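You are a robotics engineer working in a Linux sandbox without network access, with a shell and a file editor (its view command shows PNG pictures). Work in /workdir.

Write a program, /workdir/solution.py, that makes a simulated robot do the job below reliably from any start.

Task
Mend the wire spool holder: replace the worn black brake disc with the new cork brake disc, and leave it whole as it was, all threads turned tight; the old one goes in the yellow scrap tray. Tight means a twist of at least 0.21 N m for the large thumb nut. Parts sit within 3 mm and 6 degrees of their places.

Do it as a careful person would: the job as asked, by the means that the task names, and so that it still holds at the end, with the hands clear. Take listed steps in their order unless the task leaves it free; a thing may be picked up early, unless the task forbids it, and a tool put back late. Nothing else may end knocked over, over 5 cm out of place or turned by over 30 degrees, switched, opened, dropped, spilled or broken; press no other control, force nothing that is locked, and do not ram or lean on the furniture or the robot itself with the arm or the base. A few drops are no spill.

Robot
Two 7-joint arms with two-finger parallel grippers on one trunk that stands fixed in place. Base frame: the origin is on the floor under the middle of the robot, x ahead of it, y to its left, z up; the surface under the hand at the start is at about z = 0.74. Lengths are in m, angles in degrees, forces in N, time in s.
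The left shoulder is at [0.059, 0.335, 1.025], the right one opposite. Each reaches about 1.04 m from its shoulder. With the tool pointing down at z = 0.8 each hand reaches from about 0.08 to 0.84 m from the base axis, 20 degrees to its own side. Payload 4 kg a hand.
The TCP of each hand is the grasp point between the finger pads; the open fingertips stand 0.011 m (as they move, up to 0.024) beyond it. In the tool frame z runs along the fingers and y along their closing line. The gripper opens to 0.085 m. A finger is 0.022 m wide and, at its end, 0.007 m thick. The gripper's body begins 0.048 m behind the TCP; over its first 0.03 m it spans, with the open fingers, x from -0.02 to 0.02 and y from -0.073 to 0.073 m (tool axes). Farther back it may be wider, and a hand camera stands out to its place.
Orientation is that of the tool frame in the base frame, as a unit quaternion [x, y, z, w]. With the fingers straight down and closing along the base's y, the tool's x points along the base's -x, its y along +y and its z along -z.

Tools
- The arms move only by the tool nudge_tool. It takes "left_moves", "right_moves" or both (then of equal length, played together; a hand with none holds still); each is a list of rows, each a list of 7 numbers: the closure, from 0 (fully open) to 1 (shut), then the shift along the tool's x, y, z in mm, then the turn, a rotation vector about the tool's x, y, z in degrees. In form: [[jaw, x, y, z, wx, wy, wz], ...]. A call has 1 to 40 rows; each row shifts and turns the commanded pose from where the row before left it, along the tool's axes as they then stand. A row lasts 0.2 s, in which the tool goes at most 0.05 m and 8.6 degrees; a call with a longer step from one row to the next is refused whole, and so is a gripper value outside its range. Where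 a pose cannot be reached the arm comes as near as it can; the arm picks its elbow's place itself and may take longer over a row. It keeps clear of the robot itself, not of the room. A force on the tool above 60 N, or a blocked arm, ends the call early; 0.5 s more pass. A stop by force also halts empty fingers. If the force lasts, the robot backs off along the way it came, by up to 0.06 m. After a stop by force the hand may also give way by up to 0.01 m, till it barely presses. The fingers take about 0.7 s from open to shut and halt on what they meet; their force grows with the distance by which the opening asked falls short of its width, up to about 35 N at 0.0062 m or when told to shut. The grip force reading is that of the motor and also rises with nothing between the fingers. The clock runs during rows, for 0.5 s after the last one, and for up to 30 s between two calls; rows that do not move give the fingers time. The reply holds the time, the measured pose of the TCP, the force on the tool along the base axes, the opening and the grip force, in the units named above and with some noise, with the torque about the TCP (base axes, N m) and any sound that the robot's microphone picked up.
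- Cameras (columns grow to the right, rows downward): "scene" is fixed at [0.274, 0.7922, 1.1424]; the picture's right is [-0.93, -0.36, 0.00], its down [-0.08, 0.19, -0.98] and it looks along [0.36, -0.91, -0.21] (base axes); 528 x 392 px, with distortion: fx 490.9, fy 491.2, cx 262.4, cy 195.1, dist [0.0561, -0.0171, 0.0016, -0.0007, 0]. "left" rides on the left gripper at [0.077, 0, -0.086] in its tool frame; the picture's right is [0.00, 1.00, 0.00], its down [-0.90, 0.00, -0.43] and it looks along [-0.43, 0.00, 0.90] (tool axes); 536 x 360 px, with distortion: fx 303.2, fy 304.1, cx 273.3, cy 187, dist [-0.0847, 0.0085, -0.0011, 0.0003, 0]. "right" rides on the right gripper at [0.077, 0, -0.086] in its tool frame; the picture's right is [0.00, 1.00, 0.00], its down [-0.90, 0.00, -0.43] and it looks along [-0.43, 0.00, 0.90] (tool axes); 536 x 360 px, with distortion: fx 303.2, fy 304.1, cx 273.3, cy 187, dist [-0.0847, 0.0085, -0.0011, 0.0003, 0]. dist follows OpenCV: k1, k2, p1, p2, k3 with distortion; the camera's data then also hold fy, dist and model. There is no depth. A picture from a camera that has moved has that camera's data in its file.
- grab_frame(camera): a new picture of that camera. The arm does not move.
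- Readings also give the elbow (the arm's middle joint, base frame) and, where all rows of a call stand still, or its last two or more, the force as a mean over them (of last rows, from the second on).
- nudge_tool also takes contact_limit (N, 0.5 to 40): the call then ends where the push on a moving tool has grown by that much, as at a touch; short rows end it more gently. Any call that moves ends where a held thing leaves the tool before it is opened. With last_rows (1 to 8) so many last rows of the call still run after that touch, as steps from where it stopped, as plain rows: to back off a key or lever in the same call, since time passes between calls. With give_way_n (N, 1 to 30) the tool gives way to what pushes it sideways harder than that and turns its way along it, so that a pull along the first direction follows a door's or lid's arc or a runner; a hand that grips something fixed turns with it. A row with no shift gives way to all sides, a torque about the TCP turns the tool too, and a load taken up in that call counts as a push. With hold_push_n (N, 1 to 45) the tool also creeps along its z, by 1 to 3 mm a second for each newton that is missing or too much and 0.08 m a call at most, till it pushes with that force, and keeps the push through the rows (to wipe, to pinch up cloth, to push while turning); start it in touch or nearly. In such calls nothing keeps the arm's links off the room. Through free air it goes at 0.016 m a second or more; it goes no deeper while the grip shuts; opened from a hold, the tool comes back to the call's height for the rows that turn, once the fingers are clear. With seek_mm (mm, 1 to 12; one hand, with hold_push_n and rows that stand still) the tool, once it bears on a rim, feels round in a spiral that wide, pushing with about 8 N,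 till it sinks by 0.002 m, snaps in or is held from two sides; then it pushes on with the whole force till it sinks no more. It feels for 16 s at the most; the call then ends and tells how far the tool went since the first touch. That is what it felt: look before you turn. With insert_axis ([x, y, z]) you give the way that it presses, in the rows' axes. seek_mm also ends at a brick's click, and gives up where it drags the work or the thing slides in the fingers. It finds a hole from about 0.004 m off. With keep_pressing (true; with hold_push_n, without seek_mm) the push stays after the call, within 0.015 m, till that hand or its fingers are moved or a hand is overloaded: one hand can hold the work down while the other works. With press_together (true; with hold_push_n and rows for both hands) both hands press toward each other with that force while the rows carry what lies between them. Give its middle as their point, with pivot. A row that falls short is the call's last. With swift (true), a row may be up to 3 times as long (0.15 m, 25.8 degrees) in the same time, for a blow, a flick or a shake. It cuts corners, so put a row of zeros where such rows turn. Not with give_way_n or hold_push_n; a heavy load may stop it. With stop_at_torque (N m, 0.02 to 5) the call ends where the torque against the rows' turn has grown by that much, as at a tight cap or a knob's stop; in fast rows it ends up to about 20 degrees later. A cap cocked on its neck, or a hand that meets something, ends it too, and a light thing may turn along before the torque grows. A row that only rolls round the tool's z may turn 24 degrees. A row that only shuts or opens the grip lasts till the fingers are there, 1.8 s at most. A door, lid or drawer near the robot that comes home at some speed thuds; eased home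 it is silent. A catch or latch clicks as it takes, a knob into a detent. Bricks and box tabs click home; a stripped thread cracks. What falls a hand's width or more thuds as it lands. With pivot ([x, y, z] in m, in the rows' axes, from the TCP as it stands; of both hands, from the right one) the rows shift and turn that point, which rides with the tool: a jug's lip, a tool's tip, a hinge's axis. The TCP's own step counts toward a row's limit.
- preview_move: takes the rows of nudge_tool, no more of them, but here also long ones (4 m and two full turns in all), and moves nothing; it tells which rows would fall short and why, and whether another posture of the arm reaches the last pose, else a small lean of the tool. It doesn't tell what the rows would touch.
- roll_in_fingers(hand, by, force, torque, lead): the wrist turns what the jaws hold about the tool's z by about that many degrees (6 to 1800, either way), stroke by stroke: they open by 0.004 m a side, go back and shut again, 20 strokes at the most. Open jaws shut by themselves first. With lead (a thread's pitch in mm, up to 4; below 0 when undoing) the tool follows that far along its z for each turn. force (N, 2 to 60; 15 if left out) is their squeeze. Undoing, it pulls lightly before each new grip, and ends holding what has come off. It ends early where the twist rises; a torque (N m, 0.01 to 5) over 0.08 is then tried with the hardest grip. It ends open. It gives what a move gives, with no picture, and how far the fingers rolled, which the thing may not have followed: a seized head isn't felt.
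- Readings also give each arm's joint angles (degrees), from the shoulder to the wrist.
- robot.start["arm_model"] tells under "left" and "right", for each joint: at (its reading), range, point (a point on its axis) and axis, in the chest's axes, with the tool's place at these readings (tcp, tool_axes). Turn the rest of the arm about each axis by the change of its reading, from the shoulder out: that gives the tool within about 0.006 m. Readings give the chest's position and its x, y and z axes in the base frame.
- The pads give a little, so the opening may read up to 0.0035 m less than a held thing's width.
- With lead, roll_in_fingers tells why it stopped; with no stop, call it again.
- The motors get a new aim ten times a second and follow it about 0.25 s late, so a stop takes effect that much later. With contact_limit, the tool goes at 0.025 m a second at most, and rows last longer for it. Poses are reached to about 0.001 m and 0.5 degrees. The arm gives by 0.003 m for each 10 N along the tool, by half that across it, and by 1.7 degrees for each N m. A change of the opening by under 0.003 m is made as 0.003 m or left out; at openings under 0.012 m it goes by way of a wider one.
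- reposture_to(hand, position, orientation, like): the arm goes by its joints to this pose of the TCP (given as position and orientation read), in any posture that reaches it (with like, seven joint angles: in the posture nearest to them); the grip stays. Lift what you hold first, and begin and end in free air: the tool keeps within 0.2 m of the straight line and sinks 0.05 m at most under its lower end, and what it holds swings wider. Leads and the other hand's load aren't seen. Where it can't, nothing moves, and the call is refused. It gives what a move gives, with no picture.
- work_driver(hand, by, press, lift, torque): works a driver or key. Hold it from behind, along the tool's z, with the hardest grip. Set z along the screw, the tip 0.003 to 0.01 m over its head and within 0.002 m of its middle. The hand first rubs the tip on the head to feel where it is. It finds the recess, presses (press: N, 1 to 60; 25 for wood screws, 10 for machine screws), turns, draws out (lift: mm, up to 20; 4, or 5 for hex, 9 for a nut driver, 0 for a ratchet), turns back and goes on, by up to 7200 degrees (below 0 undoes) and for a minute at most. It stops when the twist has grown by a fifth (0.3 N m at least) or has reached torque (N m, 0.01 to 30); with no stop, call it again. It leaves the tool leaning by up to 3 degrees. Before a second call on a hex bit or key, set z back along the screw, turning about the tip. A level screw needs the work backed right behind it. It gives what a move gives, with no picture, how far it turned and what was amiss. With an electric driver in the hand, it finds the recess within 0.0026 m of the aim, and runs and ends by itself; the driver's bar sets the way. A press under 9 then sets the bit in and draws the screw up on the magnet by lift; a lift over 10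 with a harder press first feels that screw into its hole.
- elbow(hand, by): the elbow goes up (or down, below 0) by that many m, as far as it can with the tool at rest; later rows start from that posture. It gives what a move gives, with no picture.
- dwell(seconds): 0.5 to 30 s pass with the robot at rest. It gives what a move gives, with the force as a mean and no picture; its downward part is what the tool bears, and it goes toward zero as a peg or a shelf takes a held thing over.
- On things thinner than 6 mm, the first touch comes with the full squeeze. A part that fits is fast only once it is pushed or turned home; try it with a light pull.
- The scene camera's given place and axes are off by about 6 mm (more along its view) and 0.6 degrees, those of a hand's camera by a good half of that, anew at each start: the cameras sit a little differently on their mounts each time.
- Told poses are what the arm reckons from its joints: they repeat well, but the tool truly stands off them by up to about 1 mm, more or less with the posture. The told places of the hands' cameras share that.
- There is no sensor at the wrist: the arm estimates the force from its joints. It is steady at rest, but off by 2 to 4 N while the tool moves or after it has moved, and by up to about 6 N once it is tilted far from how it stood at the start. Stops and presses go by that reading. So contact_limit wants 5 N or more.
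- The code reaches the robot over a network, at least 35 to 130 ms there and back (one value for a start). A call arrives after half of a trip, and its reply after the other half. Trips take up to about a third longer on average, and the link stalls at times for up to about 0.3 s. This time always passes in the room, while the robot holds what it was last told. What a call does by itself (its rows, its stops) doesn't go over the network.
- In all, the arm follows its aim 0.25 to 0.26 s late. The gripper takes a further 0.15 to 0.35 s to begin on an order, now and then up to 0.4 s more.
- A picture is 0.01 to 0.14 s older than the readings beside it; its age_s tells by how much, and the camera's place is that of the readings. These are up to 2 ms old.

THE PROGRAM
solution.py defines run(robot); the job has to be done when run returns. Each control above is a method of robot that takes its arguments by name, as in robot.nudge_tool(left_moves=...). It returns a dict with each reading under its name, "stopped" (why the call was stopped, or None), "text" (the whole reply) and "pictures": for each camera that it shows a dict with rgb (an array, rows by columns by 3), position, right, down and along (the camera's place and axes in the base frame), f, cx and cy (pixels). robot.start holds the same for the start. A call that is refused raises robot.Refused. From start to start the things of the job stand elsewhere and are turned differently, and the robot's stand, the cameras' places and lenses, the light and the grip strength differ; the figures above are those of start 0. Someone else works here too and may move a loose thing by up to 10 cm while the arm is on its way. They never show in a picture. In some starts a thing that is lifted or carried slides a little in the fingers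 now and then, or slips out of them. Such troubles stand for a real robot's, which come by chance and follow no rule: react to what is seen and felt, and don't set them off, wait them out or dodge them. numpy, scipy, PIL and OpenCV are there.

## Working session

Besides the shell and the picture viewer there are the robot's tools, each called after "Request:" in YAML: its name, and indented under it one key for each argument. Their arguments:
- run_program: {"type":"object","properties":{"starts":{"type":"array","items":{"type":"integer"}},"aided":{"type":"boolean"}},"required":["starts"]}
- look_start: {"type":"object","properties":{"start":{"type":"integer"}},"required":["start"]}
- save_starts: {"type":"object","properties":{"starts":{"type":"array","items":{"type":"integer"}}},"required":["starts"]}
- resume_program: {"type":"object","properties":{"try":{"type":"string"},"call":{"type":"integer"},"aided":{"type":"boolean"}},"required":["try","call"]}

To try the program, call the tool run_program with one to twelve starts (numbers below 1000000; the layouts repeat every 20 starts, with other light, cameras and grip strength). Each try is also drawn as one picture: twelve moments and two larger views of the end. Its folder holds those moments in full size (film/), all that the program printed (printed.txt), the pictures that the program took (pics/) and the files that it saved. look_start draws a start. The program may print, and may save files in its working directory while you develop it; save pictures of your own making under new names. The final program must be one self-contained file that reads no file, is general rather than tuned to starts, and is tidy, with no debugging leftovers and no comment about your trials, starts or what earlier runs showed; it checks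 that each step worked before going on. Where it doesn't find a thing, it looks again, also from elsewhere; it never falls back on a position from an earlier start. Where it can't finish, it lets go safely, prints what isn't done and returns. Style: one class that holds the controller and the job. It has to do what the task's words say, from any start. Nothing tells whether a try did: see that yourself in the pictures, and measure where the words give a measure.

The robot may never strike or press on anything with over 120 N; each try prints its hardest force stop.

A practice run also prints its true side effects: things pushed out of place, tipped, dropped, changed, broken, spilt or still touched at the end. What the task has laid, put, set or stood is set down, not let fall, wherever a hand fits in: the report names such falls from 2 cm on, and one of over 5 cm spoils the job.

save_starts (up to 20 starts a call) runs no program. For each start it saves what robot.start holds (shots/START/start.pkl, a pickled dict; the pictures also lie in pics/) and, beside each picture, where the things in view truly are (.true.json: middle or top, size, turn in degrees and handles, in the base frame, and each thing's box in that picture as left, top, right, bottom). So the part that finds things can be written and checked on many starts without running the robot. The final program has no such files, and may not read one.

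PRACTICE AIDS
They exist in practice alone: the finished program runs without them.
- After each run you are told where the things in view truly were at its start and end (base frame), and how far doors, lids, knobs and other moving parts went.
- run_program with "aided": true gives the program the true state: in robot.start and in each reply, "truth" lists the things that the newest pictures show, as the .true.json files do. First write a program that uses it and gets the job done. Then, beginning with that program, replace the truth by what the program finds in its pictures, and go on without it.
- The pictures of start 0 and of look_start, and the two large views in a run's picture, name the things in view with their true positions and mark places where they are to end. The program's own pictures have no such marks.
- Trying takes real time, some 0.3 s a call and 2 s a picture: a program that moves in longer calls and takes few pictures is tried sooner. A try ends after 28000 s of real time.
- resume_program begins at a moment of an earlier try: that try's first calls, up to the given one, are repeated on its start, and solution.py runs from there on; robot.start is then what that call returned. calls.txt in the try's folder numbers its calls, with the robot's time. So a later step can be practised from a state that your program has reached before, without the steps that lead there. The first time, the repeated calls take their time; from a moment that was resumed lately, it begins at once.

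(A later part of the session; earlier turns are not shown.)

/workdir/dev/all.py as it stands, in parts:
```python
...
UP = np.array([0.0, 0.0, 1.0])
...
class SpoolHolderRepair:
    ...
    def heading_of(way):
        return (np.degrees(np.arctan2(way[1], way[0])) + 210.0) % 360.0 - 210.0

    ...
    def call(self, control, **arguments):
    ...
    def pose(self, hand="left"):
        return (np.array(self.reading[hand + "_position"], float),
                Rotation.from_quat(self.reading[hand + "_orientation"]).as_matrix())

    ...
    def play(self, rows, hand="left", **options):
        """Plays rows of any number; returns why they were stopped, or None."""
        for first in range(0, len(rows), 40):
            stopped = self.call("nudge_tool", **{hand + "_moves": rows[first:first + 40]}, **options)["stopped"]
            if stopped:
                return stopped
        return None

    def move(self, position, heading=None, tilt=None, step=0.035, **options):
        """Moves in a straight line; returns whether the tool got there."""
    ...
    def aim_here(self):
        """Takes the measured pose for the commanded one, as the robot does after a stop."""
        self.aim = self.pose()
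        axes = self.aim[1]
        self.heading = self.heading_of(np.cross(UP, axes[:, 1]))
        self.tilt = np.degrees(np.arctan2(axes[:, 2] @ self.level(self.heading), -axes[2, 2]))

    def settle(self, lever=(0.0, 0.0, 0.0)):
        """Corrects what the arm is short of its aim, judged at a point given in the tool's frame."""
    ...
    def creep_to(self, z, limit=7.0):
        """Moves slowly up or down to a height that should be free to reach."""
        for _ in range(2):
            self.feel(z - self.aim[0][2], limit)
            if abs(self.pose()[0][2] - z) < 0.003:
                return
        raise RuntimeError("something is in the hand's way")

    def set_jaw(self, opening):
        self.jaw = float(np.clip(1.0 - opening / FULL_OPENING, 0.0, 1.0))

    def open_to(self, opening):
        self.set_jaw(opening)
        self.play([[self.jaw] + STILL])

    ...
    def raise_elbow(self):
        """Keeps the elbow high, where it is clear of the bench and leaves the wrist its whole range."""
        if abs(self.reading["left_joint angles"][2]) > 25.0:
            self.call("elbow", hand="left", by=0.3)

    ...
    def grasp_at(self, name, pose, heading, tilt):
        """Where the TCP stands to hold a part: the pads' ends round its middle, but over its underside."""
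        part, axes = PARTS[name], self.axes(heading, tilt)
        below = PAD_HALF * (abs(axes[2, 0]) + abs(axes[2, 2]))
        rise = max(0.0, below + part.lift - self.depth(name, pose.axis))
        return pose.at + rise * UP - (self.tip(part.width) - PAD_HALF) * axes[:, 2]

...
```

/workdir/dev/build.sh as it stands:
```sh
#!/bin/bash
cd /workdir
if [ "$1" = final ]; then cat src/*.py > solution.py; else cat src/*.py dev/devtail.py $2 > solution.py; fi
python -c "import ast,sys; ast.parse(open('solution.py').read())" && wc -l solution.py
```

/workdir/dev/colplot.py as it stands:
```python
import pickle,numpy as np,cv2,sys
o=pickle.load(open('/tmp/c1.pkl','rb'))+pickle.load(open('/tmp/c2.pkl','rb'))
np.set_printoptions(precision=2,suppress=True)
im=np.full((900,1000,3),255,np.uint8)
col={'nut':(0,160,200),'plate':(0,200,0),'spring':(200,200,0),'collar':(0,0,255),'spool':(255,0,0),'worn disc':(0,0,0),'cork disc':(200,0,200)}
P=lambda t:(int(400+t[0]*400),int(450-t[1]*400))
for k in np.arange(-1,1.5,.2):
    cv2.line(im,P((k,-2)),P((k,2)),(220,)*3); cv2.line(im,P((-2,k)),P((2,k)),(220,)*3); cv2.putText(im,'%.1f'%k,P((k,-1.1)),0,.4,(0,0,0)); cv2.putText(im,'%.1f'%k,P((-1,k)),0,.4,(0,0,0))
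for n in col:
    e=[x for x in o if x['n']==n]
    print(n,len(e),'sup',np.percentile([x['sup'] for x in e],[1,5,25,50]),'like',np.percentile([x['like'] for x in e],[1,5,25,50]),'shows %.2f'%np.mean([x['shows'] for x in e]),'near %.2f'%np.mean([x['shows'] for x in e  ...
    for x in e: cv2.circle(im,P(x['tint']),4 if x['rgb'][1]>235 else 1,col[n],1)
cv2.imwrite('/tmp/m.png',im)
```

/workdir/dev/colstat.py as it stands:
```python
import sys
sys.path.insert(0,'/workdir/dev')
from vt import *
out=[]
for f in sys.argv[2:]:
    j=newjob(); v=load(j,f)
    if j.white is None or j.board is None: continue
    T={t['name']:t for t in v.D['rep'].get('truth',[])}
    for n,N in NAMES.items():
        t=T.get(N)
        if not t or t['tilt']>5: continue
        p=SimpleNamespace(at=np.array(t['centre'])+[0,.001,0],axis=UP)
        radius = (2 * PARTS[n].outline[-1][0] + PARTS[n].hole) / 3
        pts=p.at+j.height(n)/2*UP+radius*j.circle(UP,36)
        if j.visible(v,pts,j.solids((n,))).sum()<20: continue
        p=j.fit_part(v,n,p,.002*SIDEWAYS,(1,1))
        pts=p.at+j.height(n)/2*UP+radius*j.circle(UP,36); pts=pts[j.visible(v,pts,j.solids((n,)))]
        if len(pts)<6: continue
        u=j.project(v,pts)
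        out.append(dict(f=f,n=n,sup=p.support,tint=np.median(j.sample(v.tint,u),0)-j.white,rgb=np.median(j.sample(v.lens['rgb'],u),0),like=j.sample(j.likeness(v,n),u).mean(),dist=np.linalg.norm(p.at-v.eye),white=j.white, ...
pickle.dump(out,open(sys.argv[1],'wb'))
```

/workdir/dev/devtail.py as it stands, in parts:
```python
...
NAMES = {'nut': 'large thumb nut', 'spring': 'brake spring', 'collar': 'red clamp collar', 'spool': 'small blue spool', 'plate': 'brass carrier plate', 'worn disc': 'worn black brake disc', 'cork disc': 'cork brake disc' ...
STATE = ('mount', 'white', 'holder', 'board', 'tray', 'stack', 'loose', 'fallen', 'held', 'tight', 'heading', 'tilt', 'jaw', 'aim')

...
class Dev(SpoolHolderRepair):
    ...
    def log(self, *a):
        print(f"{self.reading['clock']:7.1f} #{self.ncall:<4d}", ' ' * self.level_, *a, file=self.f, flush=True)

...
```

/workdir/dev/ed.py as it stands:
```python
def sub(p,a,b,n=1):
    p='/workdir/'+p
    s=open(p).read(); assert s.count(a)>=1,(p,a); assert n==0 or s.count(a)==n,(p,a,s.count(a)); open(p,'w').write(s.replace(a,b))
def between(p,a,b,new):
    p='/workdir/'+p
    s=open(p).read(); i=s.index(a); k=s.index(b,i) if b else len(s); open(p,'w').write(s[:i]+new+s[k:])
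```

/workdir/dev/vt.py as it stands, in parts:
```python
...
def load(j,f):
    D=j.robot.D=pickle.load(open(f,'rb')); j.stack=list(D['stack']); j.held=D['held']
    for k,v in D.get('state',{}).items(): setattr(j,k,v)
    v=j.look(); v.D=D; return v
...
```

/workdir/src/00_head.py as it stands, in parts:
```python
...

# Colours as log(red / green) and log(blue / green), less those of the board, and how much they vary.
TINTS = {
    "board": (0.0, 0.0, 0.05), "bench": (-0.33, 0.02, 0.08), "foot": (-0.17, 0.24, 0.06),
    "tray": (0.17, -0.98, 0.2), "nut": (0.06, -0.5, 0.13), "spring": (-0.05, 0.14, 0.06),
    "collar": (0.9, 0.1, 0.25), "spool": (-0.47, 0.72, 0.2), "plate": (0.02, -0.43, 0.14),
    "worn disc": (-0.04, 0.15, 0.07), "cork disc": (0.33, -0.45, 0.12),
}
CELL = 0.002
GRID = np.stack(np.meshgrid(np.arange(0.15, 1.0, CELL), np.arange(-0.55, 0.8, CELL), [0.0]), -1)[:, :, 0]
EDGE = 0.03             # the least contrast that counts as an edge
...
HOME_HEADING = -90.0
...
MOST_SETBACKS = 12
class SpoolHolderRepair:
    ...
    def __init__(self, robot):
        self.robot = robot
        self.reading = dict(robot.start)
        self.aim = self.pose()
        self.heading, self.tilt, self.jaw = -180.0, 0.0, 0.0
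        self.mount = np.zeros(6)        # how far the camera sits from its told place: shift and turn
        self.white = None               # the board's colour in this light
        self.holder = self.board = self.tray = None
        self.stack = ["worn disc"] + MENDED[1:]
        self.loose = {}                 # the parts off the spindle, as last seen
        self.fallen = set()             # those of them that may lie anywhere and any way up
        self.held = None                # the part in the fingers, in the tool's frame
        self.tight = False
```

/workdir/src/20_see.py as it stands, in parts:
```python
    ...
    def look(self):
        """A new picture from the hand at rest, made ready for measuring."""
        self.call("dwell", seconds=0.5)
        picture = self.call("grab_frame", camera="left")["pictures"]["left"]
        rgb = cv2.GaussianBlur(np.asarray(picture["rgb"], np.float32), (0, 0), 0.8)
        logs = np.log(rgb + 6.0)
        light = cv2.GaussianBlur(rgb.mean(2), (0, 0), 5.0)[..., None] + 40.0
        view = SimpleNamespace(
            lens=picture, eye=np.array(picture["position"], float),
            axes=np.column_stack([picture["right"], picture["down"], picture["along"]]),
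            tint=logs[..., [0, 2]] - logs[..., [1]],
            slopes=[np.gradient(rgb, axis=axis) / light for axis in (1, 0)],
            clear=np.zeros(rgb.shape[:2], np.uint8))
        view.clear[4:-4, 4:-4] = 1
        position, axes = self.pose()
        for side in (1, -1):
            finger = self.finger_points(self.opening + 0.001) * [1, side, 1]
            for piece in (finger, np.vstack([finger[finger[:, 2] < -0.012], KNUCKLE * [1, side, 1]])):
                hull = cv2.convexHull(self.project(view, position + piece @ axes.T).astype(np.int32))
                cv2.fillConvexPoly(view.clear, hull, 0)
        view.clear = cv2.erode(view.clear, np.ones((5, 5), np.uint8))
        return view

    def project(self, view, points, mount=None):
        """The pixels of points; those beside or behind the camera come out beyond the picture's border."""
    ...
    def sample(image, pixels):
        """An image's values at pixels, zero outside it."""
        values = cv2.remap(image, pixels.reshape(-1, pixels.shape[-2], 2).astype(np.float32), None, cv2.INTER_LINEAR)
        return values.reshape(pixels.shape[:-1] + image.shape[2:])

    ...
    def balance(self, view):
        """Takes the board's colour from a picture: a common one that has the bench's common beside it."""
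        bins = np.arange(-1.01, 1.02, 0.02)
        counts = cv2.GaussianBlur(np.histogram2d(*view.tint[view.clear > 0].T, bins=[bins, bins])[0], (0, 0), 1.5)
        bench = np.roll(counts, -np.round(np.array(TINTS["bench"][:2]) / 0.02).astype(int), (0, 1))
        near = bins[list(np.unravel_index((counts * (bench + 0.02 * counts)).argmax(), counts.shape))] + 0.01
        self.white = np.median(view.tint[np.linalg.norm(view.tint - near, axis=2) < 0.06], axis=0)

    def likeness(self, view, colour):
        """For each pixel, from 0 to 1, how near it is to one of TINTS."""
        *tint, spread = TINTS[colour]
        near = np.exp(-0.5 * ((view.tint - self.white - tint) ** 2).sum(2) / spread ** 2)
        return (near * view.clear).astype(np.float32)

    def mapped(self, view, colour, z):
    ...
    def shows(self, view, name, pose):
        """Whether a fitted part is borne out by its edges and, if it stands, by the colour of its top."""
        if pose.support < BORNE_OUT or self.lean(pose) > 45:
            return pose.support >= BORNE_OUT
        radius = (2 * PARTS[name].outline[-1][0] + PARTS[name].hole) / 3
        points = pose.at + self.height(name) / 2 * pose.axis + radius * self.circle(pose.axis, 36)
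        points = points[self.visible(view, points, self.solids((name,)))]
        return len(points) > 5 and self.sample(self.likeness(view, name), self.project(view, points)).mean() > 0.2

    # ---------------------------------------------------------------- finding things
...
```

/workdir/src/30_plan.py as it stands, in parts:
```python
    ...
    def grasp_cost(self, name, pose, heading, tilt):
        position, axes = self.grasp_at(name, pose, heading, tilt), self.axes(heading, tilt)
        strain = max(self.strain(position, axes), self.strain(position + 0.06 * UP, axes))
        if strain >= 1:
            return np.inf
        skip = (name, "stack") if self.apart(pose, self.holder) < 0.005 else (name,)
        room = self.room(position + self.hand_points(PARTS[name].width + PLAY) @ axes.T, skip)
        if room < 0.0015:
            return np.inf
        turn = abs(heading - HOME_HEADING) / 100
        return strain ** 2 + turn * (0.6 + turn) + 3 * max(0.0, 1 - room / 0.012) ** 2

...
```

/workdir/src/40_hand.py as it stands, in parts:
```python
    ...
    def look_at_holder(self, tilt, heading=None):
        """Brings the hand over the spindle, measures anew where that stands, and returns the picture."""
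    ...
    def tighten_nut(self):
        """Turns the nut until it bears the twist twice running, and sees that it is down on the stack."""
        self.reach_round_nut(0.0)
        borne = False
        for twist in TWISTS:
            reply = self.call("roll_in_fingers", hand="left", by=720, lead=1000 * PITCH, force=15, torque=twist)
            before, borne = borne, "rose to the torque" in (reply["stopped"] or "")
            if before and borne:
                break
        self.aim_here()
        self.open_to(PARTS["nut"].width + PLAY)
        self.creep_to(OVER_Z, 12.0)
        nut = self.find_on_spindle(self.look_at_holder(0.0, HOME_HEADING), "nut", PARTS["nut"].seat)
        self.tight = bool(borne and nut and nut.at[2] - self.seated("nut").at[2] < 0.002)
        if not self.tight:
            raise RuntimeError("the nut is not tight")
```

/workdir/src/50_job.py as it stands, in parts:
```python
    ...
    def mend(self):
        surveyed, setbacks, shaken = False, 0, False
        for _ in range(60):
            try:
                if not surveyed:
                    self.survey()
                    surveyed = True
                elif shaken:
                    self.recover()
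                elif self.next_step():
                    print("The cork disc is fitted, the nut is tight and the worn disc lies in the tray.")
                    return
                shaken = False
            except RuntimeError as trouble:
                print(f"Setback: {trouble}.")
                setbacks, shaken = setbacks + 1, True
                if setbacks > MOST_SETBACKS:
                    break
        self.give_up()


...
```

View /tmp/m.png

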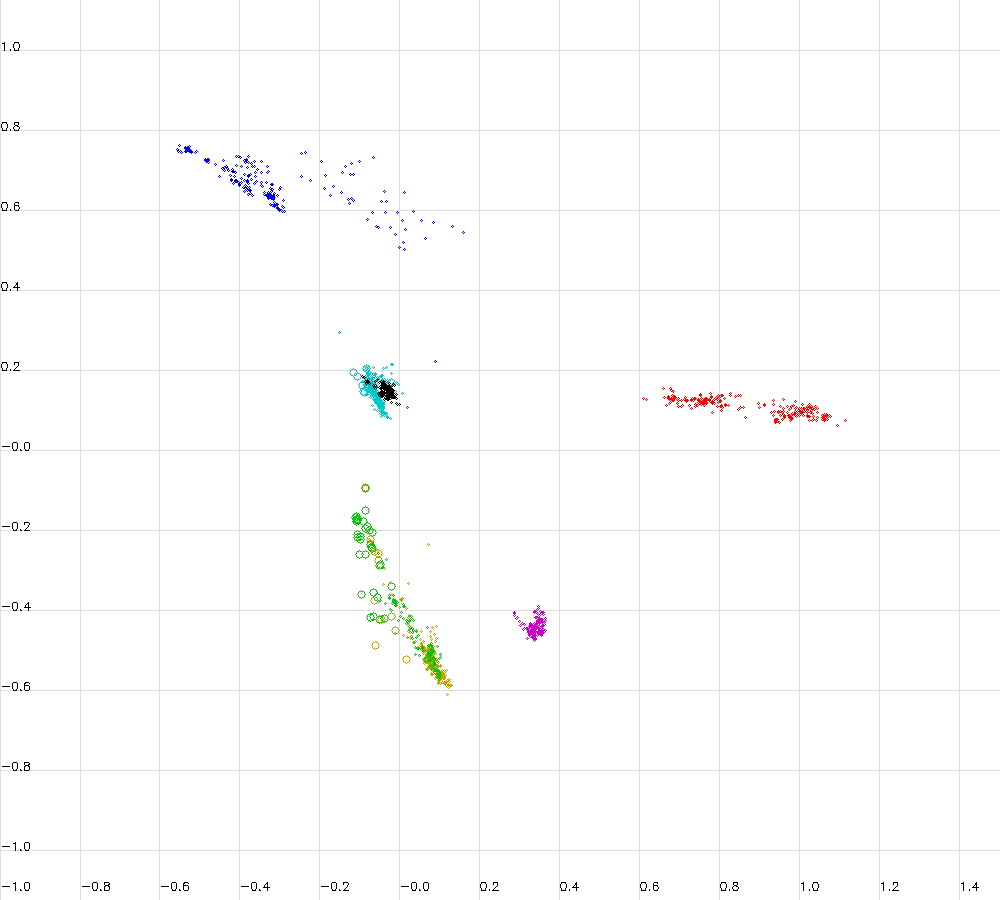

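```bash
cd /workdir; python - <<'EOF'
import sys; sys.path.insert(0,'/workdir/dev')
from ed import *
between('src/00_head.py','# Colours as log','CELL =','''# Colours as log(red / green) and log(blue / green), less those of the board, and how much they vary.
BRASS = [(0.08, -0.52, 0.1), (-0.03, -0.35, 0.1), (-0.1, -0.18, 0.06)]      # from dull to gleaming
TINTS = {
    "board": [(0.0, 0.0, 0.05)], "bench": [(-0.33, 0.02, 0.08)], "foot": [(-0.17, 0.24, 0.06)],
    "tray": [(0.17, -0.98, 0.2)], "nut": BRASS, "spring": [(-0.05, 0.14, 0.06)],
    "collar": [(0.9, 0.1, 0.25)], "spool": [(-0.42, 0.69, 0.2)], "plate": BRASS,
    "worn disc": [(-0.04, 0.15, 0.07)], "cork disc": [(0.33, -0.45, 0.12)],
}
''')
sub('src/20_see.py','TINTS["bench"][:2]','TINTS["bench"][0][:2]')
sub('src/20_see.py','''        *tint, spread = TINTS[colour]
        near = np.exp(-0.5 * ((view.tint - self.white - tint) ** 2).sum(2) / spread ** 2)
        return (near * view.clear).astype(np.float32)
''','''        off = [((view.tint - self.white - tint) ** 2).sum(2) / spread ** 2 for *tint, spread in TINTS[colour]]
        return (np.exp(-0.5 * np.min(off, axis=0)) * view.clear).astype(np.float32)
''')
sub('src/20_see.py','''            slopes=[''','''            glare=(rgb[..., 1] > 245).astype(np.float32),
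            slopes=[''')
sub('src/20_see.py','''        return len(points) > 5 and self.sample(self.likeness(view, name), self.project(view, points)).mean() > 0.2
''','''        likely = np.maximum(self.likeness(view, name), view.glare * (pose.support > 0.7))
        return len(points) > 5 and self.sample(likely, self.project(view, points)).mean() > 0.2
''')
sub('src/20_see.py','by the colour of its top."""','by the colour of its top, unless that glares."""')
sub('src/00_head.py','''        self.tight = False
''','''        self.tight = False
        self.favoured = HOME_HEADING    # the heading to work at where there is a choice
''')
sub('src/30_plan.py','abs(heading - HOME_HEADING) / 100','abs(heading - self.favoured) / 100')
sub('src/40_hand.py','self.look_at_holder(0.0, HOME_HEADING)','self.look_at_holder(0.0, self.favoured)')
sub('src/50_job.py','surveyed, setbacks, shaken = False, 0, False','surveyed, setbacks, shaken = False, [], False')
sub('src/50_job.py','''                setbacks, shaken = setbacks + 1, True
                if setbacks > MOST_SETBACKS:
                    break
''','''                # What goes wrong more than once is tried from another side.
                self.favoured = HOME_HEADING + (0.0, 30.0, -25.0, 55.0)[setbacks.count(str(trouble)) % 4]
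                setbacks.append(str(trouble))
                shaken = True
                if len(setbacks) > MOST_SETBACKS:
                    break
''')
sub('dev/devtail.py',"'tight', 'heading'","'tight', 'favoured', 'heading'")
EOF
(python dev/colstat.py /tmp/c1.pkl runs/013*/p*.pkl runs/018_start2[17]/p*.pkl & python dev/colstat.py /tmp/c2.pkl runs/018_start20/p0[0-6]*.pkl runs/018_start3*/p0[0-6]*.pkl; wait); python dev/colplot.py
grep -h roll_in runs/013*/log.txt runs/018_start{21,27,31,33,35,39}/log.txt | cut -c1-200; tail -1 runs/018_start31/calls.txt
```

```text
nut 323 sup [0.28 0.69 0.87 0.93] like [0.6  0.7  0.85 0.92] shows 0.98 near 0.96 tint [ 0.08 -0.53]
plate 198 sup [0.62 0.82 0.91 0.95] like [0.37 0.56 0.8  0.88] shows 0.99 near 1.00 tint [ 0.05 -0.49]
spring 291 sup [0.47 0.55 0.64 0.74] like [0.39 0.48 0.69 0.77] shows 0.99 near 1.00 tint [-0.06  0.14]
collar 261 sup [0.53 0.62 0.7  0.73] like [0.53 0.6  0.71 0.81] shows 0.99 near 0.99 tint [0.91 0.11]
spool 221 sup [0.58 0.65 0.76 0.82] like [0.08 0.15 0.74 0.83] shows 0.91 near 1.00 tint [-0.36  0.67]
worn disc 225 sup [0.63 0.71 0.88 0.92] like [0.65 0.76 0.88 0.93] shows 1.00 near 1.00 tint [-0.03  0.14]
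cork disc 190 sup [0.78 0.81 0.92 0.96] like [0.85 0.88 0.93 0.96] shows 0.99 near 1.00 tint [ 0.34 -0.45]
  730.6 #411    . roll_in_fingers 0 torque=0.35 [0.6418, 0.0201, 0.9182] F [0.9, -2.0, 1.6] w 0.0468 J [20, 58, -26, 41, 21, 85, 7] the twist at the wrist rose to the torque asked for
  743.7 #412    . roll_in_fingers 0 torque=0.35 [0.6418, 0.0202, 0.9181] F [0.2, 0.0, 1.1] w 0.046 J [20, 58, -26, 41, 22, 85, 12] the twist at the wrist rose to the torque asked for
  758.4 #436    . roll_in_fingers 0 torque=0.35 [0.5829, 0.1615, 0.9168] F [1.1, 1.1, 0.6] w 0.0481 J [-11, 55, -66, 74, 49, 81, 141] the twist at the wrist rose to the torque asked for
  780.6 #437    . roll_in_fingers 0 torque=0.35 [0.5829, 0.1616, 0.9171] F [2.0, 1.0, 2.6] w 0.0473 J [5, 41, -23, 75, 16, 68, -9] the twist at the wrist rose to the torque asked for
  691.0 #410    . roll_in_fingers 0 torque=0.35 [0.5096, 0.1291, 0.9164] F [-0.4, -0.5, -0.7] w 0.048 J [-12, 52, -71, 87, 50, 77, 103] the twist at the wrist rose to the torque asked for
  703.5 #411    . roll_in_fingers 0 torque=0.35 [0.5099, 0.1293, 0.9163] F [-1.6, -1.3, -0.8] w 0.0472 J [-12, 52, -71, 87, 50, 77, 105] the twist at the wrist rose to the torque asked for
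  705.5 #428    . roll_in_fingers 0 torque=0.35 [0.5028, 0.0911, 0.9167] F [-0.3, 0.0, 1.3] w 0.0471 J [-2, 46, -57, 85, 39, 71, 98] the twist at the wrist rose to the torque asked for
  717.6 #429    . roll_in_fingers 0 torque=0.35 [0.5026, 0.0909, 0.9166] F [-0.8, 1.2, -0.2] w 0.0471 J [-3, 46, -58, 85, 40, 72, 102] the twist at the wrist rose to the torque asked for
  781.6 #457    . roll_in_fingers 0 torque=0.35 [0.6827, 0.2377, 0.9166] F [0.3, 0.3, 0.3] w 0.0467 J [4, 50, -11, 53, 9, 77, 9] the twist at the wrist rose to the torque asked for
  794.3 #458    . roll_in_fingers 0 torque=0.35 [0.6826, 0.2378, 0.9165] F [0.8, 1.0, 0.3] w 0.046 J [4, 51, -12, 53, 9, 77, 12] the twist at the wrist rose to the torque asked for
  702.6 #415    . roll_in_fingers 0 torque=0.35 [0.6283, 0.0089, 0.9169] F [0.9, -0.9, -0.6] w 0.048 J [27, 54, -8, 44, 7, 82, 8] the twist at the wrist rose to the torque asked for
  715.1 #416    . roll_in_fingers 0 torque=0.35 [0.6281, 0.0088, 0.917] F [0.5, -0.3, -1.5] w 0.0461 J [26, 54, -9, 44, 8, 82, 14] the twist at the wrist rose to the torque asked for
  708.6 #426    . roll_in_fingers 0 torque=0.35 [0.6571, 0.0982, 0.9173] F [0.0, -0.6, -0.3] w 0.0468 J [15, 53, -16, 48, 13, 80, 12] the twist at the wrist rose to the torque asked for
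  720.7 #427    . roll_in_fingers 0 torque=0.35 [0.6569, 0.0984, 0.9173] F [-0.2, -1.3, 0.6] w 0.046 J [15, 53, -16, 48, 13, 80, 15] the twist at the wrist rose to the torque asked for
  721.4 #443    . roll_in_fingers 0 torque=0.35 [0.6395, 0.0712, 0.9169] F [1.6, -0.2, -0.1] w 0.0481 J [16, 53, -23, 50, 18, 80, 12] the twist at the wrist rose to the torque asked for
  733.4 #444    . roll_in_fingers 0 torque=0.35 [0.6394, 0.0713, 0.9168] F [1.5, -1.5, 0.1] w 0.0459 J [16, 53, -23, 50, 18, 80, 14] the twist at the wrist rose to the torque asked for
  698.2 #421    . roll_in_fingers 0 torque=0.35 [0.4458, 0.1261, 0.9167] F [2.0, 3.4, -0.5] w 0.0468 J [-11, 41, -64, 98, 40, 67, 122] the twist at the wrist rose to the torque asked for
  710.6 #422    . roll_in_fingers 0 torque=0.35 [0.446, 0.1261, 0.9166] F [-0.5, 2.1, 1.0] w 0.046 J [-11, 41, -65, 98, 40, 67, 124] the twist at the wrist rose to the torque asked for
429 731.0 s grab_frame
```

```bash
cd /workdir; cat > dev/twist.py <<'EOF'


def run(robot):
    import glob
    j = Dev(robot); j.aim_here()
    S = pickle.load(open(sorted(glob.glob('/workdir/runs/@RUN@/p*.pkl'))[-1], 'rb'))['state'] if False else None
    j.call('grab_frame', camera='left')
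    t = j.truth['large thumb nut']
    def yaw():
        j.call('grab_frame', camera='left'); return j.truth['large thumb nut']['yaw']
    def tz(): return j.call('dwell', seconds=1.0)['left_wrist_torque'][2]
    c = np.array(t['centre']) + [0.0003, 0.0012, 0]
    j.set_jaw(0.044)
    j.move([c[0], c[1], 0.97], -60., 0.)
    p = j.grasp_at('nut', SimpleNamespace(at=c, axis=UP), -60., 0.)
    j.creep_to(p[2]); j.settle()
    j.open_to(0.)
    print('start', yaw(), tz())
    out = []
    for i in range(24):
        j.play([[1.0, 0, 0, 0, 0, 0, -1.5]] * 2)
        out.append((round(3.0 * (i + 1)), yaw(), tz()))
    print(out)
EOF
dev/build.sh dev dev/twist.py
```

```text
1506 solution.py
```

Request:
resume_program:
  try: "018_start31"
  call: 429
  aided: true

```text
start 31: the program ran to its end; ended at 806 s after 81 calls; force stops 0; side effects: spool nut is still touched; picture: runs/019_start31/film.png
truly, at the start (base frame, m): spool holder foot middle [0.627, 0.009, 0.831], turned -69.0 degrees; cork brake disc middle [0.731, 0.145, 0.756], turned 92.0 degrees; brass carrier plate middle [0.627, 0.009, 0.8], turned -69.0 degrees; small blue spool middle [0.627, 0.009, 0.831], turned -69.0 degrees; red clamp collar middle [0.627, 0.009, 0.864], turned -69.0 degrees; brake spring middle [0.627, 0.009, 0.882], turned -69.0 degrees; large thumb nut middle [0.627, 0.009, 0.9], turned -69.0 degrees; worn black brake disc middle [0.627, 0.009, 0.792], turned -69.0 degrees; scrap tray top [0.659, -0.184, 0.756], turned -89.0 degrees; spool holder board middle [0.657, 0.006, 0.746], turned -89.0 degrees
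truly, at the end (base frame, m): spool holder foot middle [0.628, 0.01, 0.831], turned -69.0 degrees; cork brake disc middle [0.628, 0.01, 0.792], turned 73.0 degrees; brass carrier plate middle [0.628, 0.009, 0.8], turned -58.0 degrees; small blue spool middle [0.629, 0.009, 0.831], turned -69.0 degrees; red clamp collar middle [0.627, 0.01, 0.864], turned -69.0 degrees; brake spring middle [0.629, 0.01, 0.882], turned -67.0 degrees; large thumb nut middle [0.628, 0.01, 0.9], turned 56.0 degrees; worn black brake disc middle [0.66, -0.183, 0.76], turned -73.0 degrees; scrap tray top [0.66, -0.185, 0.756], turned -89.0 degrees; spool holder board middle [0.657, 0.006, 0.746], turned -89.0 degrees; yellow scrap tray middle [0.66, -0.185, 0.764], turned -89.0 degrees; spool holder leaflet middle [0.951, -0.028, 0.873], turned -92.0 degrees
start -2.0 -0.17
[(3, -2.0, -0.12), (6, -2.0, -0.07), (9, -2.0, -0.01), (12, -2.0, -0.06), (15, -1.0, -0.2), (18, 2.0, -0.15), (21, 5.0, -0.28), (24, 8.0, -0.13), (27, 11.0, -0.09), (30, 14.0, -0.34), (33, 17.0, -0.17), (36, 20.0, -0.05), (39, 23.0, -0.07), (42, 26.0, -0.06), (45, 29.0, -0.07), (48, 32.0, -0.08), (51, 35.0, -0.07), (54, 38.0, -0.06), (57, 41.0, -0.09), (60, 44.0, -0.07), (63, 47.0, -0.14), (66, 50.0, -0.11), (69, 53.0, -0.07), (72, 56.0, -0.16)]
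```

```bash
cd /workdir; ls runs/011_start1 runs/012_start1; cut -c1-220 runs/011_start1/printed.txt | head -60; echo; cut -c1-220 runs/012_start1/printed.txt | head -80
```

```text
runs/011_start1:
calls.txt
film
film.png
pics
printed.txt
solution.py

runs/012_start1:
calls.txt
film
film.png
pics
printed.txt
solution.py
263.6 nudge_tool 5 [0.5022, 0.1001, 0.8336] F [-2.7, 1.9, 0.2] T [-0.32, -0.24, 0.41] w 0.0493  ('the left tool went since the first touch', [-0.0001, 0.0005, -0.0751])
[{'name': 'cork brake disc', 'centre': [0.502, 0.09, 0.816], 'size': [0.05, 0.05, 0.008], 'yaw': -8.0, 'tilt': 5, 'foot_top_z': [0.81, 0.822]}]
283.3 nudge_tool 5 [0.5024, 0.1022, 0.8096] F [-6.7, -4.3, 3.1] T [-0.38, -0.08, 0.22] w 0.0484  ('the left tool went since the first touch', [0.0, 0.0019, -0.0007])
[{'name': 'cork brake disc', 'centre': [0.502, 0.091, 0.792], 'size': [0.05, 0.05, 0.008], 'yaw': -13.0, 'tilt': 0, 'foot_top_z': [0.788, 0.796]}]

free cw -167:0.01 -170:0.02 -173:0.10 -176:0.14 -179:0.08 -57.0
free ccw -176:-0.01 -173:0.01 -170:0.03 -167:-0.03 -164:0.05 -57.0
509.5 nudge_tool 1 [0.503, 0.0912, 0.9159] F [3.2, 0.9, 2.2] T [-0.27, 0.36, 0.24] w 0.0312  ("left joints allow a turn about the tool's z of", [90.0, -360.0])
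undo -162:-0.32 -159:-0.30 -156:-0.14 -153:-0.47 -149:-0.41 -147:-0.22 -144:-0.09 -140:-0.19 -138:-0.23 -135:-0.08 -131:-0.16 -128:-0.14 -125:-0.13 -123:-0.01 -119:-0.13 -116:-0.06 -114:0.00 -110:0.00 -107:-0.02 -104:0.0
undo -74:-0.02 -59:0.05 -45:0.06 -29:-0.10 -14:-0.08 0:-0.04 104.0
do -14:0.03 -29:-0.01 -44:0.02 -59:0.05 -74:0.07 -89:0.04 14.0
do -92:-0.03 -95:0.05 -98:-0.04 -101:-0.04 -104:-0.05 -107:-0.04 -110:-0.01 -113:0.02 -116:0.12 -119:0.07 -122:0.02 -125:0.00 -128:0.13 -131:0.01 -134:0.08 -137:0.12 -140:0.13 -143:0.21 -146:0.20 -149:0.27 -152:0.25 -155
more -166:0.33 -170:0.29 -173:0.36 -176:0.21 -179:0.28 -182:0.16 -185:0.15 -188:-0.13 -191:0.24 -193:0.27 -197:0.29 -199:0.46 -203:0.41 -206:0.38 -209:0.35 148:0.33 145:0.13 142:-0.04 139:0.20 136:0.20 -60.0
more 134:0.43 131:0.22 128:0.22 124:0.43 121:0.42 118:0.15 115:0.19 112:0.31 109:0.06 106:0.16 103:0.23 101:0.25 101:0.16 100:0.22 100:0.15 100:0.22 100:0.16 100:0.23 99:0.42 99:0.35 -63.0
```

```bash
cd /workdir; cat > dev/twist.py <<'EOF'


def run(robot):
    j = Dev(robot); j.aim_here()
    j.call('grab_frame', camera='left')
    t = j.truth['large thumb nut']
    def yaw():
        j.call('grab_frame', camera='left'); return j.truth['large thumb nut']['yaw']
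    def head(): return j.heading_of(j.pose()[1][:, 0])
    c = np.array(t['centre']) + [0.0003, 0.0012, 0]
    j.set_jaw(0.044)
    j.move([c[0], c[1], 0.97], -60., 0.); j.raise_elbow()
    p = j.grasp_at('nut', SimpleNamespace(at=c, axis=UP), -60., 0.)
    j.creep_to(p[2]); j.settle()
    print('open', head(), yaw(), j.reading['left_wrist_torque'])
    j.open_to(0.)
    print('shut', head(), yaw(), j.reading['left_wrist_torque'], j.reading['left_gripper_force'], j.opening, j.reading['left_force'])
    def sweep(step, n):
        out = []
        for i in range(n):
            j.play([[1.0, 0, 0, 0, 0, 0, step]])
            tz = j.reading['left_wrist_torque'][2]
            out.append('%.0f/%.0f:%.2f' % (head(), yaw(), tz))
        print(step, *out)
    sweep(-4., 16); sweep(4., 26); sweep(-4., 20)
    print(j.reading['left_gripper_force'], j.reading['left_force'])
EOF
dev/build.sh dev dev/twist.py
```

```text
1509 solution.py
```

Request:
resume_program:
  try: "018_start31"
  call: 429
  aided: true

```text
start 31: the program ran to its end; ended at 796 s after 134 calls; force stops 0; side effects: spool nut is still touched; picture: runs/020_start31/film.png
truly, at the start (base frame, m): spool holder foot middle [0.627, 0.009, 0.831], turned -69.0 degrees; cork brake disc middle [0.731, 0.145, 0.756], turned 92.0 degrees; brass carrier plate middle [0.627, 0.009, 0.8], turned -69.0 degrees; small blue spool middle [0.627, 0.009, 0.831], turned -69.0 degrees; red clamp collar middle [0.627, 0.009, 0.864], turned -69.0 degrees; brake spring middle [0.627, 0.009, 0.882], turned -69.0 degrees; large thumb nut middle [0.627, 0.009, 0.9], turned -69.0 degrees; worn black brake disc middle [0.627, 0.009, 0.792], turned -69.0 degrees; scrap tray top [0.659,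 -0.184, 0.756], turned -89.0 degrees; spool holder board middle [0.657, 0.006, 0.746], turned -89.0 degrees
truly, at the end (base frame, m): spool holder foot middle [0.628, 0.009, 0.831], turned -69.0 degrees; cork brake disc middle [0.628, 0.01, 0.792], turned 73.0 degrees; brass carrier plate middle [0.628, 0.009, 0.8], turned -58.0 degrees; small blue spool middle [0.628, 0.009, 0.831], turned -69.0 degrees; red clamp collar middle [0.627, 0.009, 0.864], turned -69.0 degrees; brake spring middle [0.628, 0.009, 0.882], turned -68.0 degrees; large thumb nut middle [0.628, 0.009, 0.9], turned 52.0 degrees; worn black brake disc middle [0.66, -0.183, 0.76], turned -73.0 degrees; scrap tray top [0.66, -0.185, 0.756], turned -89.0 degrees; spool holder board middle [0.657, 0.006, 0.746], turned -89.0 degrees; yellow scrap tray middle [0.66, -0.185, 0.764], turned -89.0 degrees; spool holder leaflet middle [0.951, -0.028, 0.873], turned -92.0 degrees
open -60.10121477431548 -2.0 [0.05, 0.19, -0.08]
shut -60.10123710352144 -2.0 [-0.03, 0.07, -0.16] 40.2 0.032 [-1.9, -2.0, -0.4]
-4.0 -57/-2:-0.36 -52/-2:-0.31 -49/-2:-0.36 -45/1:-0.39 -40/5:-0.25 -36/9:-0.22 -32/13:-0.05 -28/17:-0.16 -24/21:-0.21 -20/25:-0.15 -16/29:-0.11 -12/33:-0.18 -8/37:-0.16 -4/41:-0.14 -0/45:-0.23 4/49:-0.23
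4.0 0/45:-0.07 -4/41:-0.04 -8/37:0.04 -12/33:-0.02 -16/29:-0.11 -20/25:0.05 -24/21:-0.02 -28/18:0.00 -32/13:0.01 -36/10:0.11 -39/6:0.07 -43/2:0.24 -47/-2:0.12 -51/-5:0.32 -55/-8:0.47 -59/-10:0.50 -63/-13:0.58 -67/-13:0.38 -71/-13:0.36 -75/-13:0.18 -80/-13:0.07 -84/-13:-0.03 -87/-14:0.28 -91/-14:0.60 -95/-14:0.56 -99/-14:0.39
-4.0 -96/-14:-0.38 -92/-14:-0.18 -89/-14:-0.53 -85/-12:-0.66 -81/-8:-0.45 -77/-4:-0.26 -73/0:-0.27 -68/4:-0.32 -64/8:-0.28 -61/12:-0.33 -56/16:-0.18 -52/20:-0.20 -48/24:-0.25 -44/28:-0.21 -40/32:-0.09 -36/36:-0.03 -32/41:-0.14 -28/45:-0.02 -24/48:-0.05 -20/53:-0.16
39.7 [-1.1, -2.4, -4.3]
```

```bash
cd /workdir; cat > dev/twist2.py <<'EOF'


def run(robot):
    j = Dev(robot); j.aim_here()
    j.call('grab_frame', camera='left')
    t = j.truth['large thumb nut']
    def yaw():
        j.call('grab_frame', camera='left'); return j.truth['large thumb nut']['yaw']
    def head(): return j.heading_of(j.pose()[1][:, 0])
    c = np.array(t['centre']) + [0.0003, 0.0012, 0]
    j.set_jaw(0.044)
    j.move([c[0], c[1], 0.97], 0., 0.); j.raise_elbow()
    p = j.grasp_at('nut', SimpleNamespace(at=c, axis=UP), 0., 0.)
    j.creep_to(p[2]); j.settle()
    print('open', head(), yaw(), j.reading['left_wrist_torque'])
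    for tq in (0.35, 0.42, 0.42, 0.5, 0.5, 0.6, 0.7, 0.42):
        r = j.call("roll_in_fingers", hand="left", by=180, lead=1.25, force=15, torque=tq)
        print(tq, r['clock'], 'h %.0f' % head(), 'nut', yaw(), r['left_position'][2], r['stopped'], [(k, r[k]) for k in r if k not in robot.start and k not in ('truth', 'pictures', 'stopped', 'text') and 'mean' not in k])
    print(r['text'][-500:])
EOF
dev/build.sh dev dev/twist2.py; tail -1 runs/018_start21/calls.txt
```

```text
1502 solution.py
443 736.1 s grab_frame
```

Request:
resume_program:
  try: "018_start31"
  call: 429
  aided: true

```text
start 31: the program ran to its end; ended at 888 s after 23 calls; force stops 0; side effects: none; picture: runs/021_start31/film.png
truly, at the start (base frame, m): spool holder foot middle [0.627, 0.009, 0.831], turned -69.0 degrees; cork brake disc middle [0.731, 0.145, 0.756], turned 92.0 degrees; brass carrier plate middle [0.627, 0.009, 0.8], turned -69.0 degrees; small blue spool middle [0.627, 0.009, 0.831], turned -69.0 degrees; red clamp collar middle [0.627, 0.009, 0.864], turned -69.0 degrees; brake spring middle [0.627, 0.009, 0.882], turned -69.0 degrees; large thumb nut middle [0.627, 0.009, 0.9], turned -69.0 degrees; worn black brake disc middle [0.627, 0.009, 0.792], turned -69.0 degrees; scrap tray top [0.659, -0.184, 0.756], turned -89.0 degrees; spool holder board middle [0.657, 0.006, 0.746], turned -89.0 degrees
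truly, at the end (base frame, m): spool holder foot middle [0.628, 0.009, 0.831], turned -69.0 degrees; cork brake disc middle [0.628, 0.009, 0.792], turned 73.0 degrees; brass carrier plate middle [0.628, 0.009, 0.8], turned -58.0 degrees; small blue spool middle [0.628, 0.009, 0.831], turned -69.0 degrees; red clamp collar middle [0.627, 0.009, 0.864], turned -70.0 degrees; brake spring middle [0.628, 0.009, 0.882], turned -68.0 degrees; large thumb nut middle [0.628, 0.009, 0.9], turned -16.0 degrees; worn black brake disc middle [0.66, -0.184, 0.76], turned -73.0 degrees; scrap tray top [0.66, -0.185, 0.756], turned -89.0 degrees; spool holder board middle [0.657, 0.006, 0.746], turned -89.0 degrees; yellow scrap tray middle [0.66, -0.185, 0.764], turned -89.0 degrees; spool holder leaflet middle [0.951, -0.028, 0.873], turned -92.0 degrees
open -0.11424866116689714 -2.0 [-0.07, 0.25, -0.07]
0.35 756.2 h -24 nut -9.0 0.9187 the twist at the wrist rose to the torque asked for [('fingers rolled', 21.0), ('strokes', 2)]
0.42 768.7 h -28 nut -12.0 0.9188 the twist at the wrist rose to the torque asked for [('fingers rolled', 1.0), ('strokes', 2)]
0.42 781.4 h -30 nut -13.0 0.9188 the twist at the wrist rose to the torque asked for [('fingers rolled', 1.0), ('strokes', 2)]
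0.5 793.7 h -30 nut -13.0 0.9188 the twist at the wrist rose to the torque asked for [('fingers rolled', 1.0), ('strokes', 2)]
0.5 807.4 h -62 nut -13.0 0.9187 the twist at the wrist rose to the torque asked for [('fingers rolled', 29.0), ('strokes', 2)]
0.6 845.8 h -34 nut -15.0 0.9168 the twist at the wrist rose to the torque asked for [('fingers rolled', 147.0), ('strokes', 5)]
0.7 876.1 h -33 nut -16.0 0.9167 None [('fingers rolled', 180.0), ('strokes', 4)]
0.42 888.2 h -34 nut -16.0 0.9168 the twist at the wrist rose to the torque asked for [('fingers rolled', 1.0), ('strokes', 2)]
ight_orientation: [0.259, 0.966, 0.0, -0.002]
right_force: [-0.6, 1.3, -1.0]
right_mean force: [-0.56, 1.34, -1.1]
right_wrist_torque: [-0.3, 0.0, -0.04]
right_gripper_width: 0.0851
right_gripper_force: 0.0
right_joint angles: [12.4, -6.5, 8.7, 84.3, 0.9, 102.3, 146.5]
right_elbow: [0.015, -0.345, 1.4432]
chest position: [0.0001, 0.0, 1.0249]
chest axes: [[1.0, 0.0, 0.0], [0.0, 1.0, 0.0], [0.0, 0.0, 1.0]]
fingers rolled: 1.0
strokes: 2
stopped: the twist at the wrist rose to the torque asked for
```

Request:
resume_program:
  try: "018_start21"
  call: 443
  aided: true

```text
start 21: the program ran to its end; ended at 933 s after 23 calls; force stops 0; side effects: none; picture: runs/022_start21/film.png
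truly, at the start (base frame, m): spool holder foot middle [0.502, 0.091, 0.831], turned -115.0 degrees; cork brake disc middle [0.455, 0.331, 0.756], turned -7.0 degrees; brass carrier plate middle [0.502, 0.091, 0.8], turned -115.0 degrees; small blue spool middle [0.502, 0.091, 0.831], turned -115.0 degrees; red clamp collar middle [0.502, 0.091, 0.864], turned -115.0 degrees; brake spring middle [0.502, 0.091, 0.882], turned -115.0 degrees; large thumb nut middle [0.502, 0.091, 0.9], turned -115.0 degrees; worn black brake disc middle [0.502, 0.091, 0.792], turned -115.0 degrees; scrap tray top [0.506, -0.109, 0.756], turned -92.0 degrees; yellow scrap tray middle [0.506, -0.109, 0.764], turned -92.0 degrees
truly, at the end (base frame, m): spool holder foot middle [0.502, 0.091, 0.831], turned -115.0 degrees; cork brake disc middle [0.503, 0.091, 0.792], turned -8.0 degrees; brass carrier plate middle [0.503, 0.091, 0.8], turned -115.0 degrees; small blue spool middle [0.503, 0.091, 0.831], turned -116.0 degrees; red clamp collar middle [0.502, 0.092, 0.864], turned -115.0 degrees; brake spring middle [0.502, 0.091, 0.882], turned -115.0 degrees; large thumb nut middle [0.502, 0.091, 0.9], turned -63.0 degrees; worn black brake disc middle [0.507, -0.111, 0.76], turned -144.0 degrees; scrap tray top [0.506, -0.11, 0.756], turned -92.0 degrees; spool holder board middle [0.513, 0.081, 0.746], turned -92.0 degrees; yellow scrap tray middle [0.506, -0.11, 0.764], turned -92.0 degrees; spool holder leaflet middle [0.834, 0.067, 0.873], turned -83.0 degrees
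open -0.11459140623779263 -56.0 [-0.11, 0.05, -0.02]
0.35 760.5 h -14 nut -57.0 0.9186 the twist at the wrist rose to the torque asked for [('fingers rolled', 1.0), ('strokes', 2)]
0.42 800.1 h -146 nut -59.0 0.9188 None [('fingers rolled', 180.0), ('strokes', 7)]
0.42 813.3 h -166 nut -59.0 0.9188 the twist at the wrist rose to the torque asked for [('fingers rolled', 17.0), ('strokes', 2)]
0.5 833.6 h 136 nut -60.0 0.9194 None [('fingers rolled', 180.0), ('strokes', 2)]
0.5 872.9 h 127 nut -61.0 0.9209 None [('fingers rolled', 180.0), ('strokes', 5)]
0.6 893.0 h 128 nut -62.0 0.9217 None [('fingers rolled', 180.0), ('strokes', 2)]
0.7 912.6 h 128 nut -63.0 0.922 None [('fingers rolled', 180.0), ('strokes', 2)]
0.42 933.2 h 128 nut -63.0 0.9217 None [('fingers rolled', 180.0), ('strokes', 2)]
 0.3531, 1.324]
right_position: [0.3198, -0.32, 1.2004]
right_orientation: [0.26, 0.966, 0.0, 0.0]
right_force: [1.4, -0.4, 0.1]
right_mean force: [1.52, -0.43, -0.05]
right_wrist_torque: [-0.22, 0.35, -0.18]
right_gripper_width: 0.0851
right_gripper_force: 0.0
right_joint angles: [19.4, -7.2, 14.4, 84.6, 1.8, 102.3, 145.1]
right_elbow: [0.014, -0.3521, 1.4421]
chest position: [-0.0001, -0.0, 1.0249]
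chest axes: [[1.0, 0.0, 0.0], [0.0, 1.0, 0.0], [0.0, 0.0, 1.0]]
fingers rolled: 180.0
strokes: 2
```

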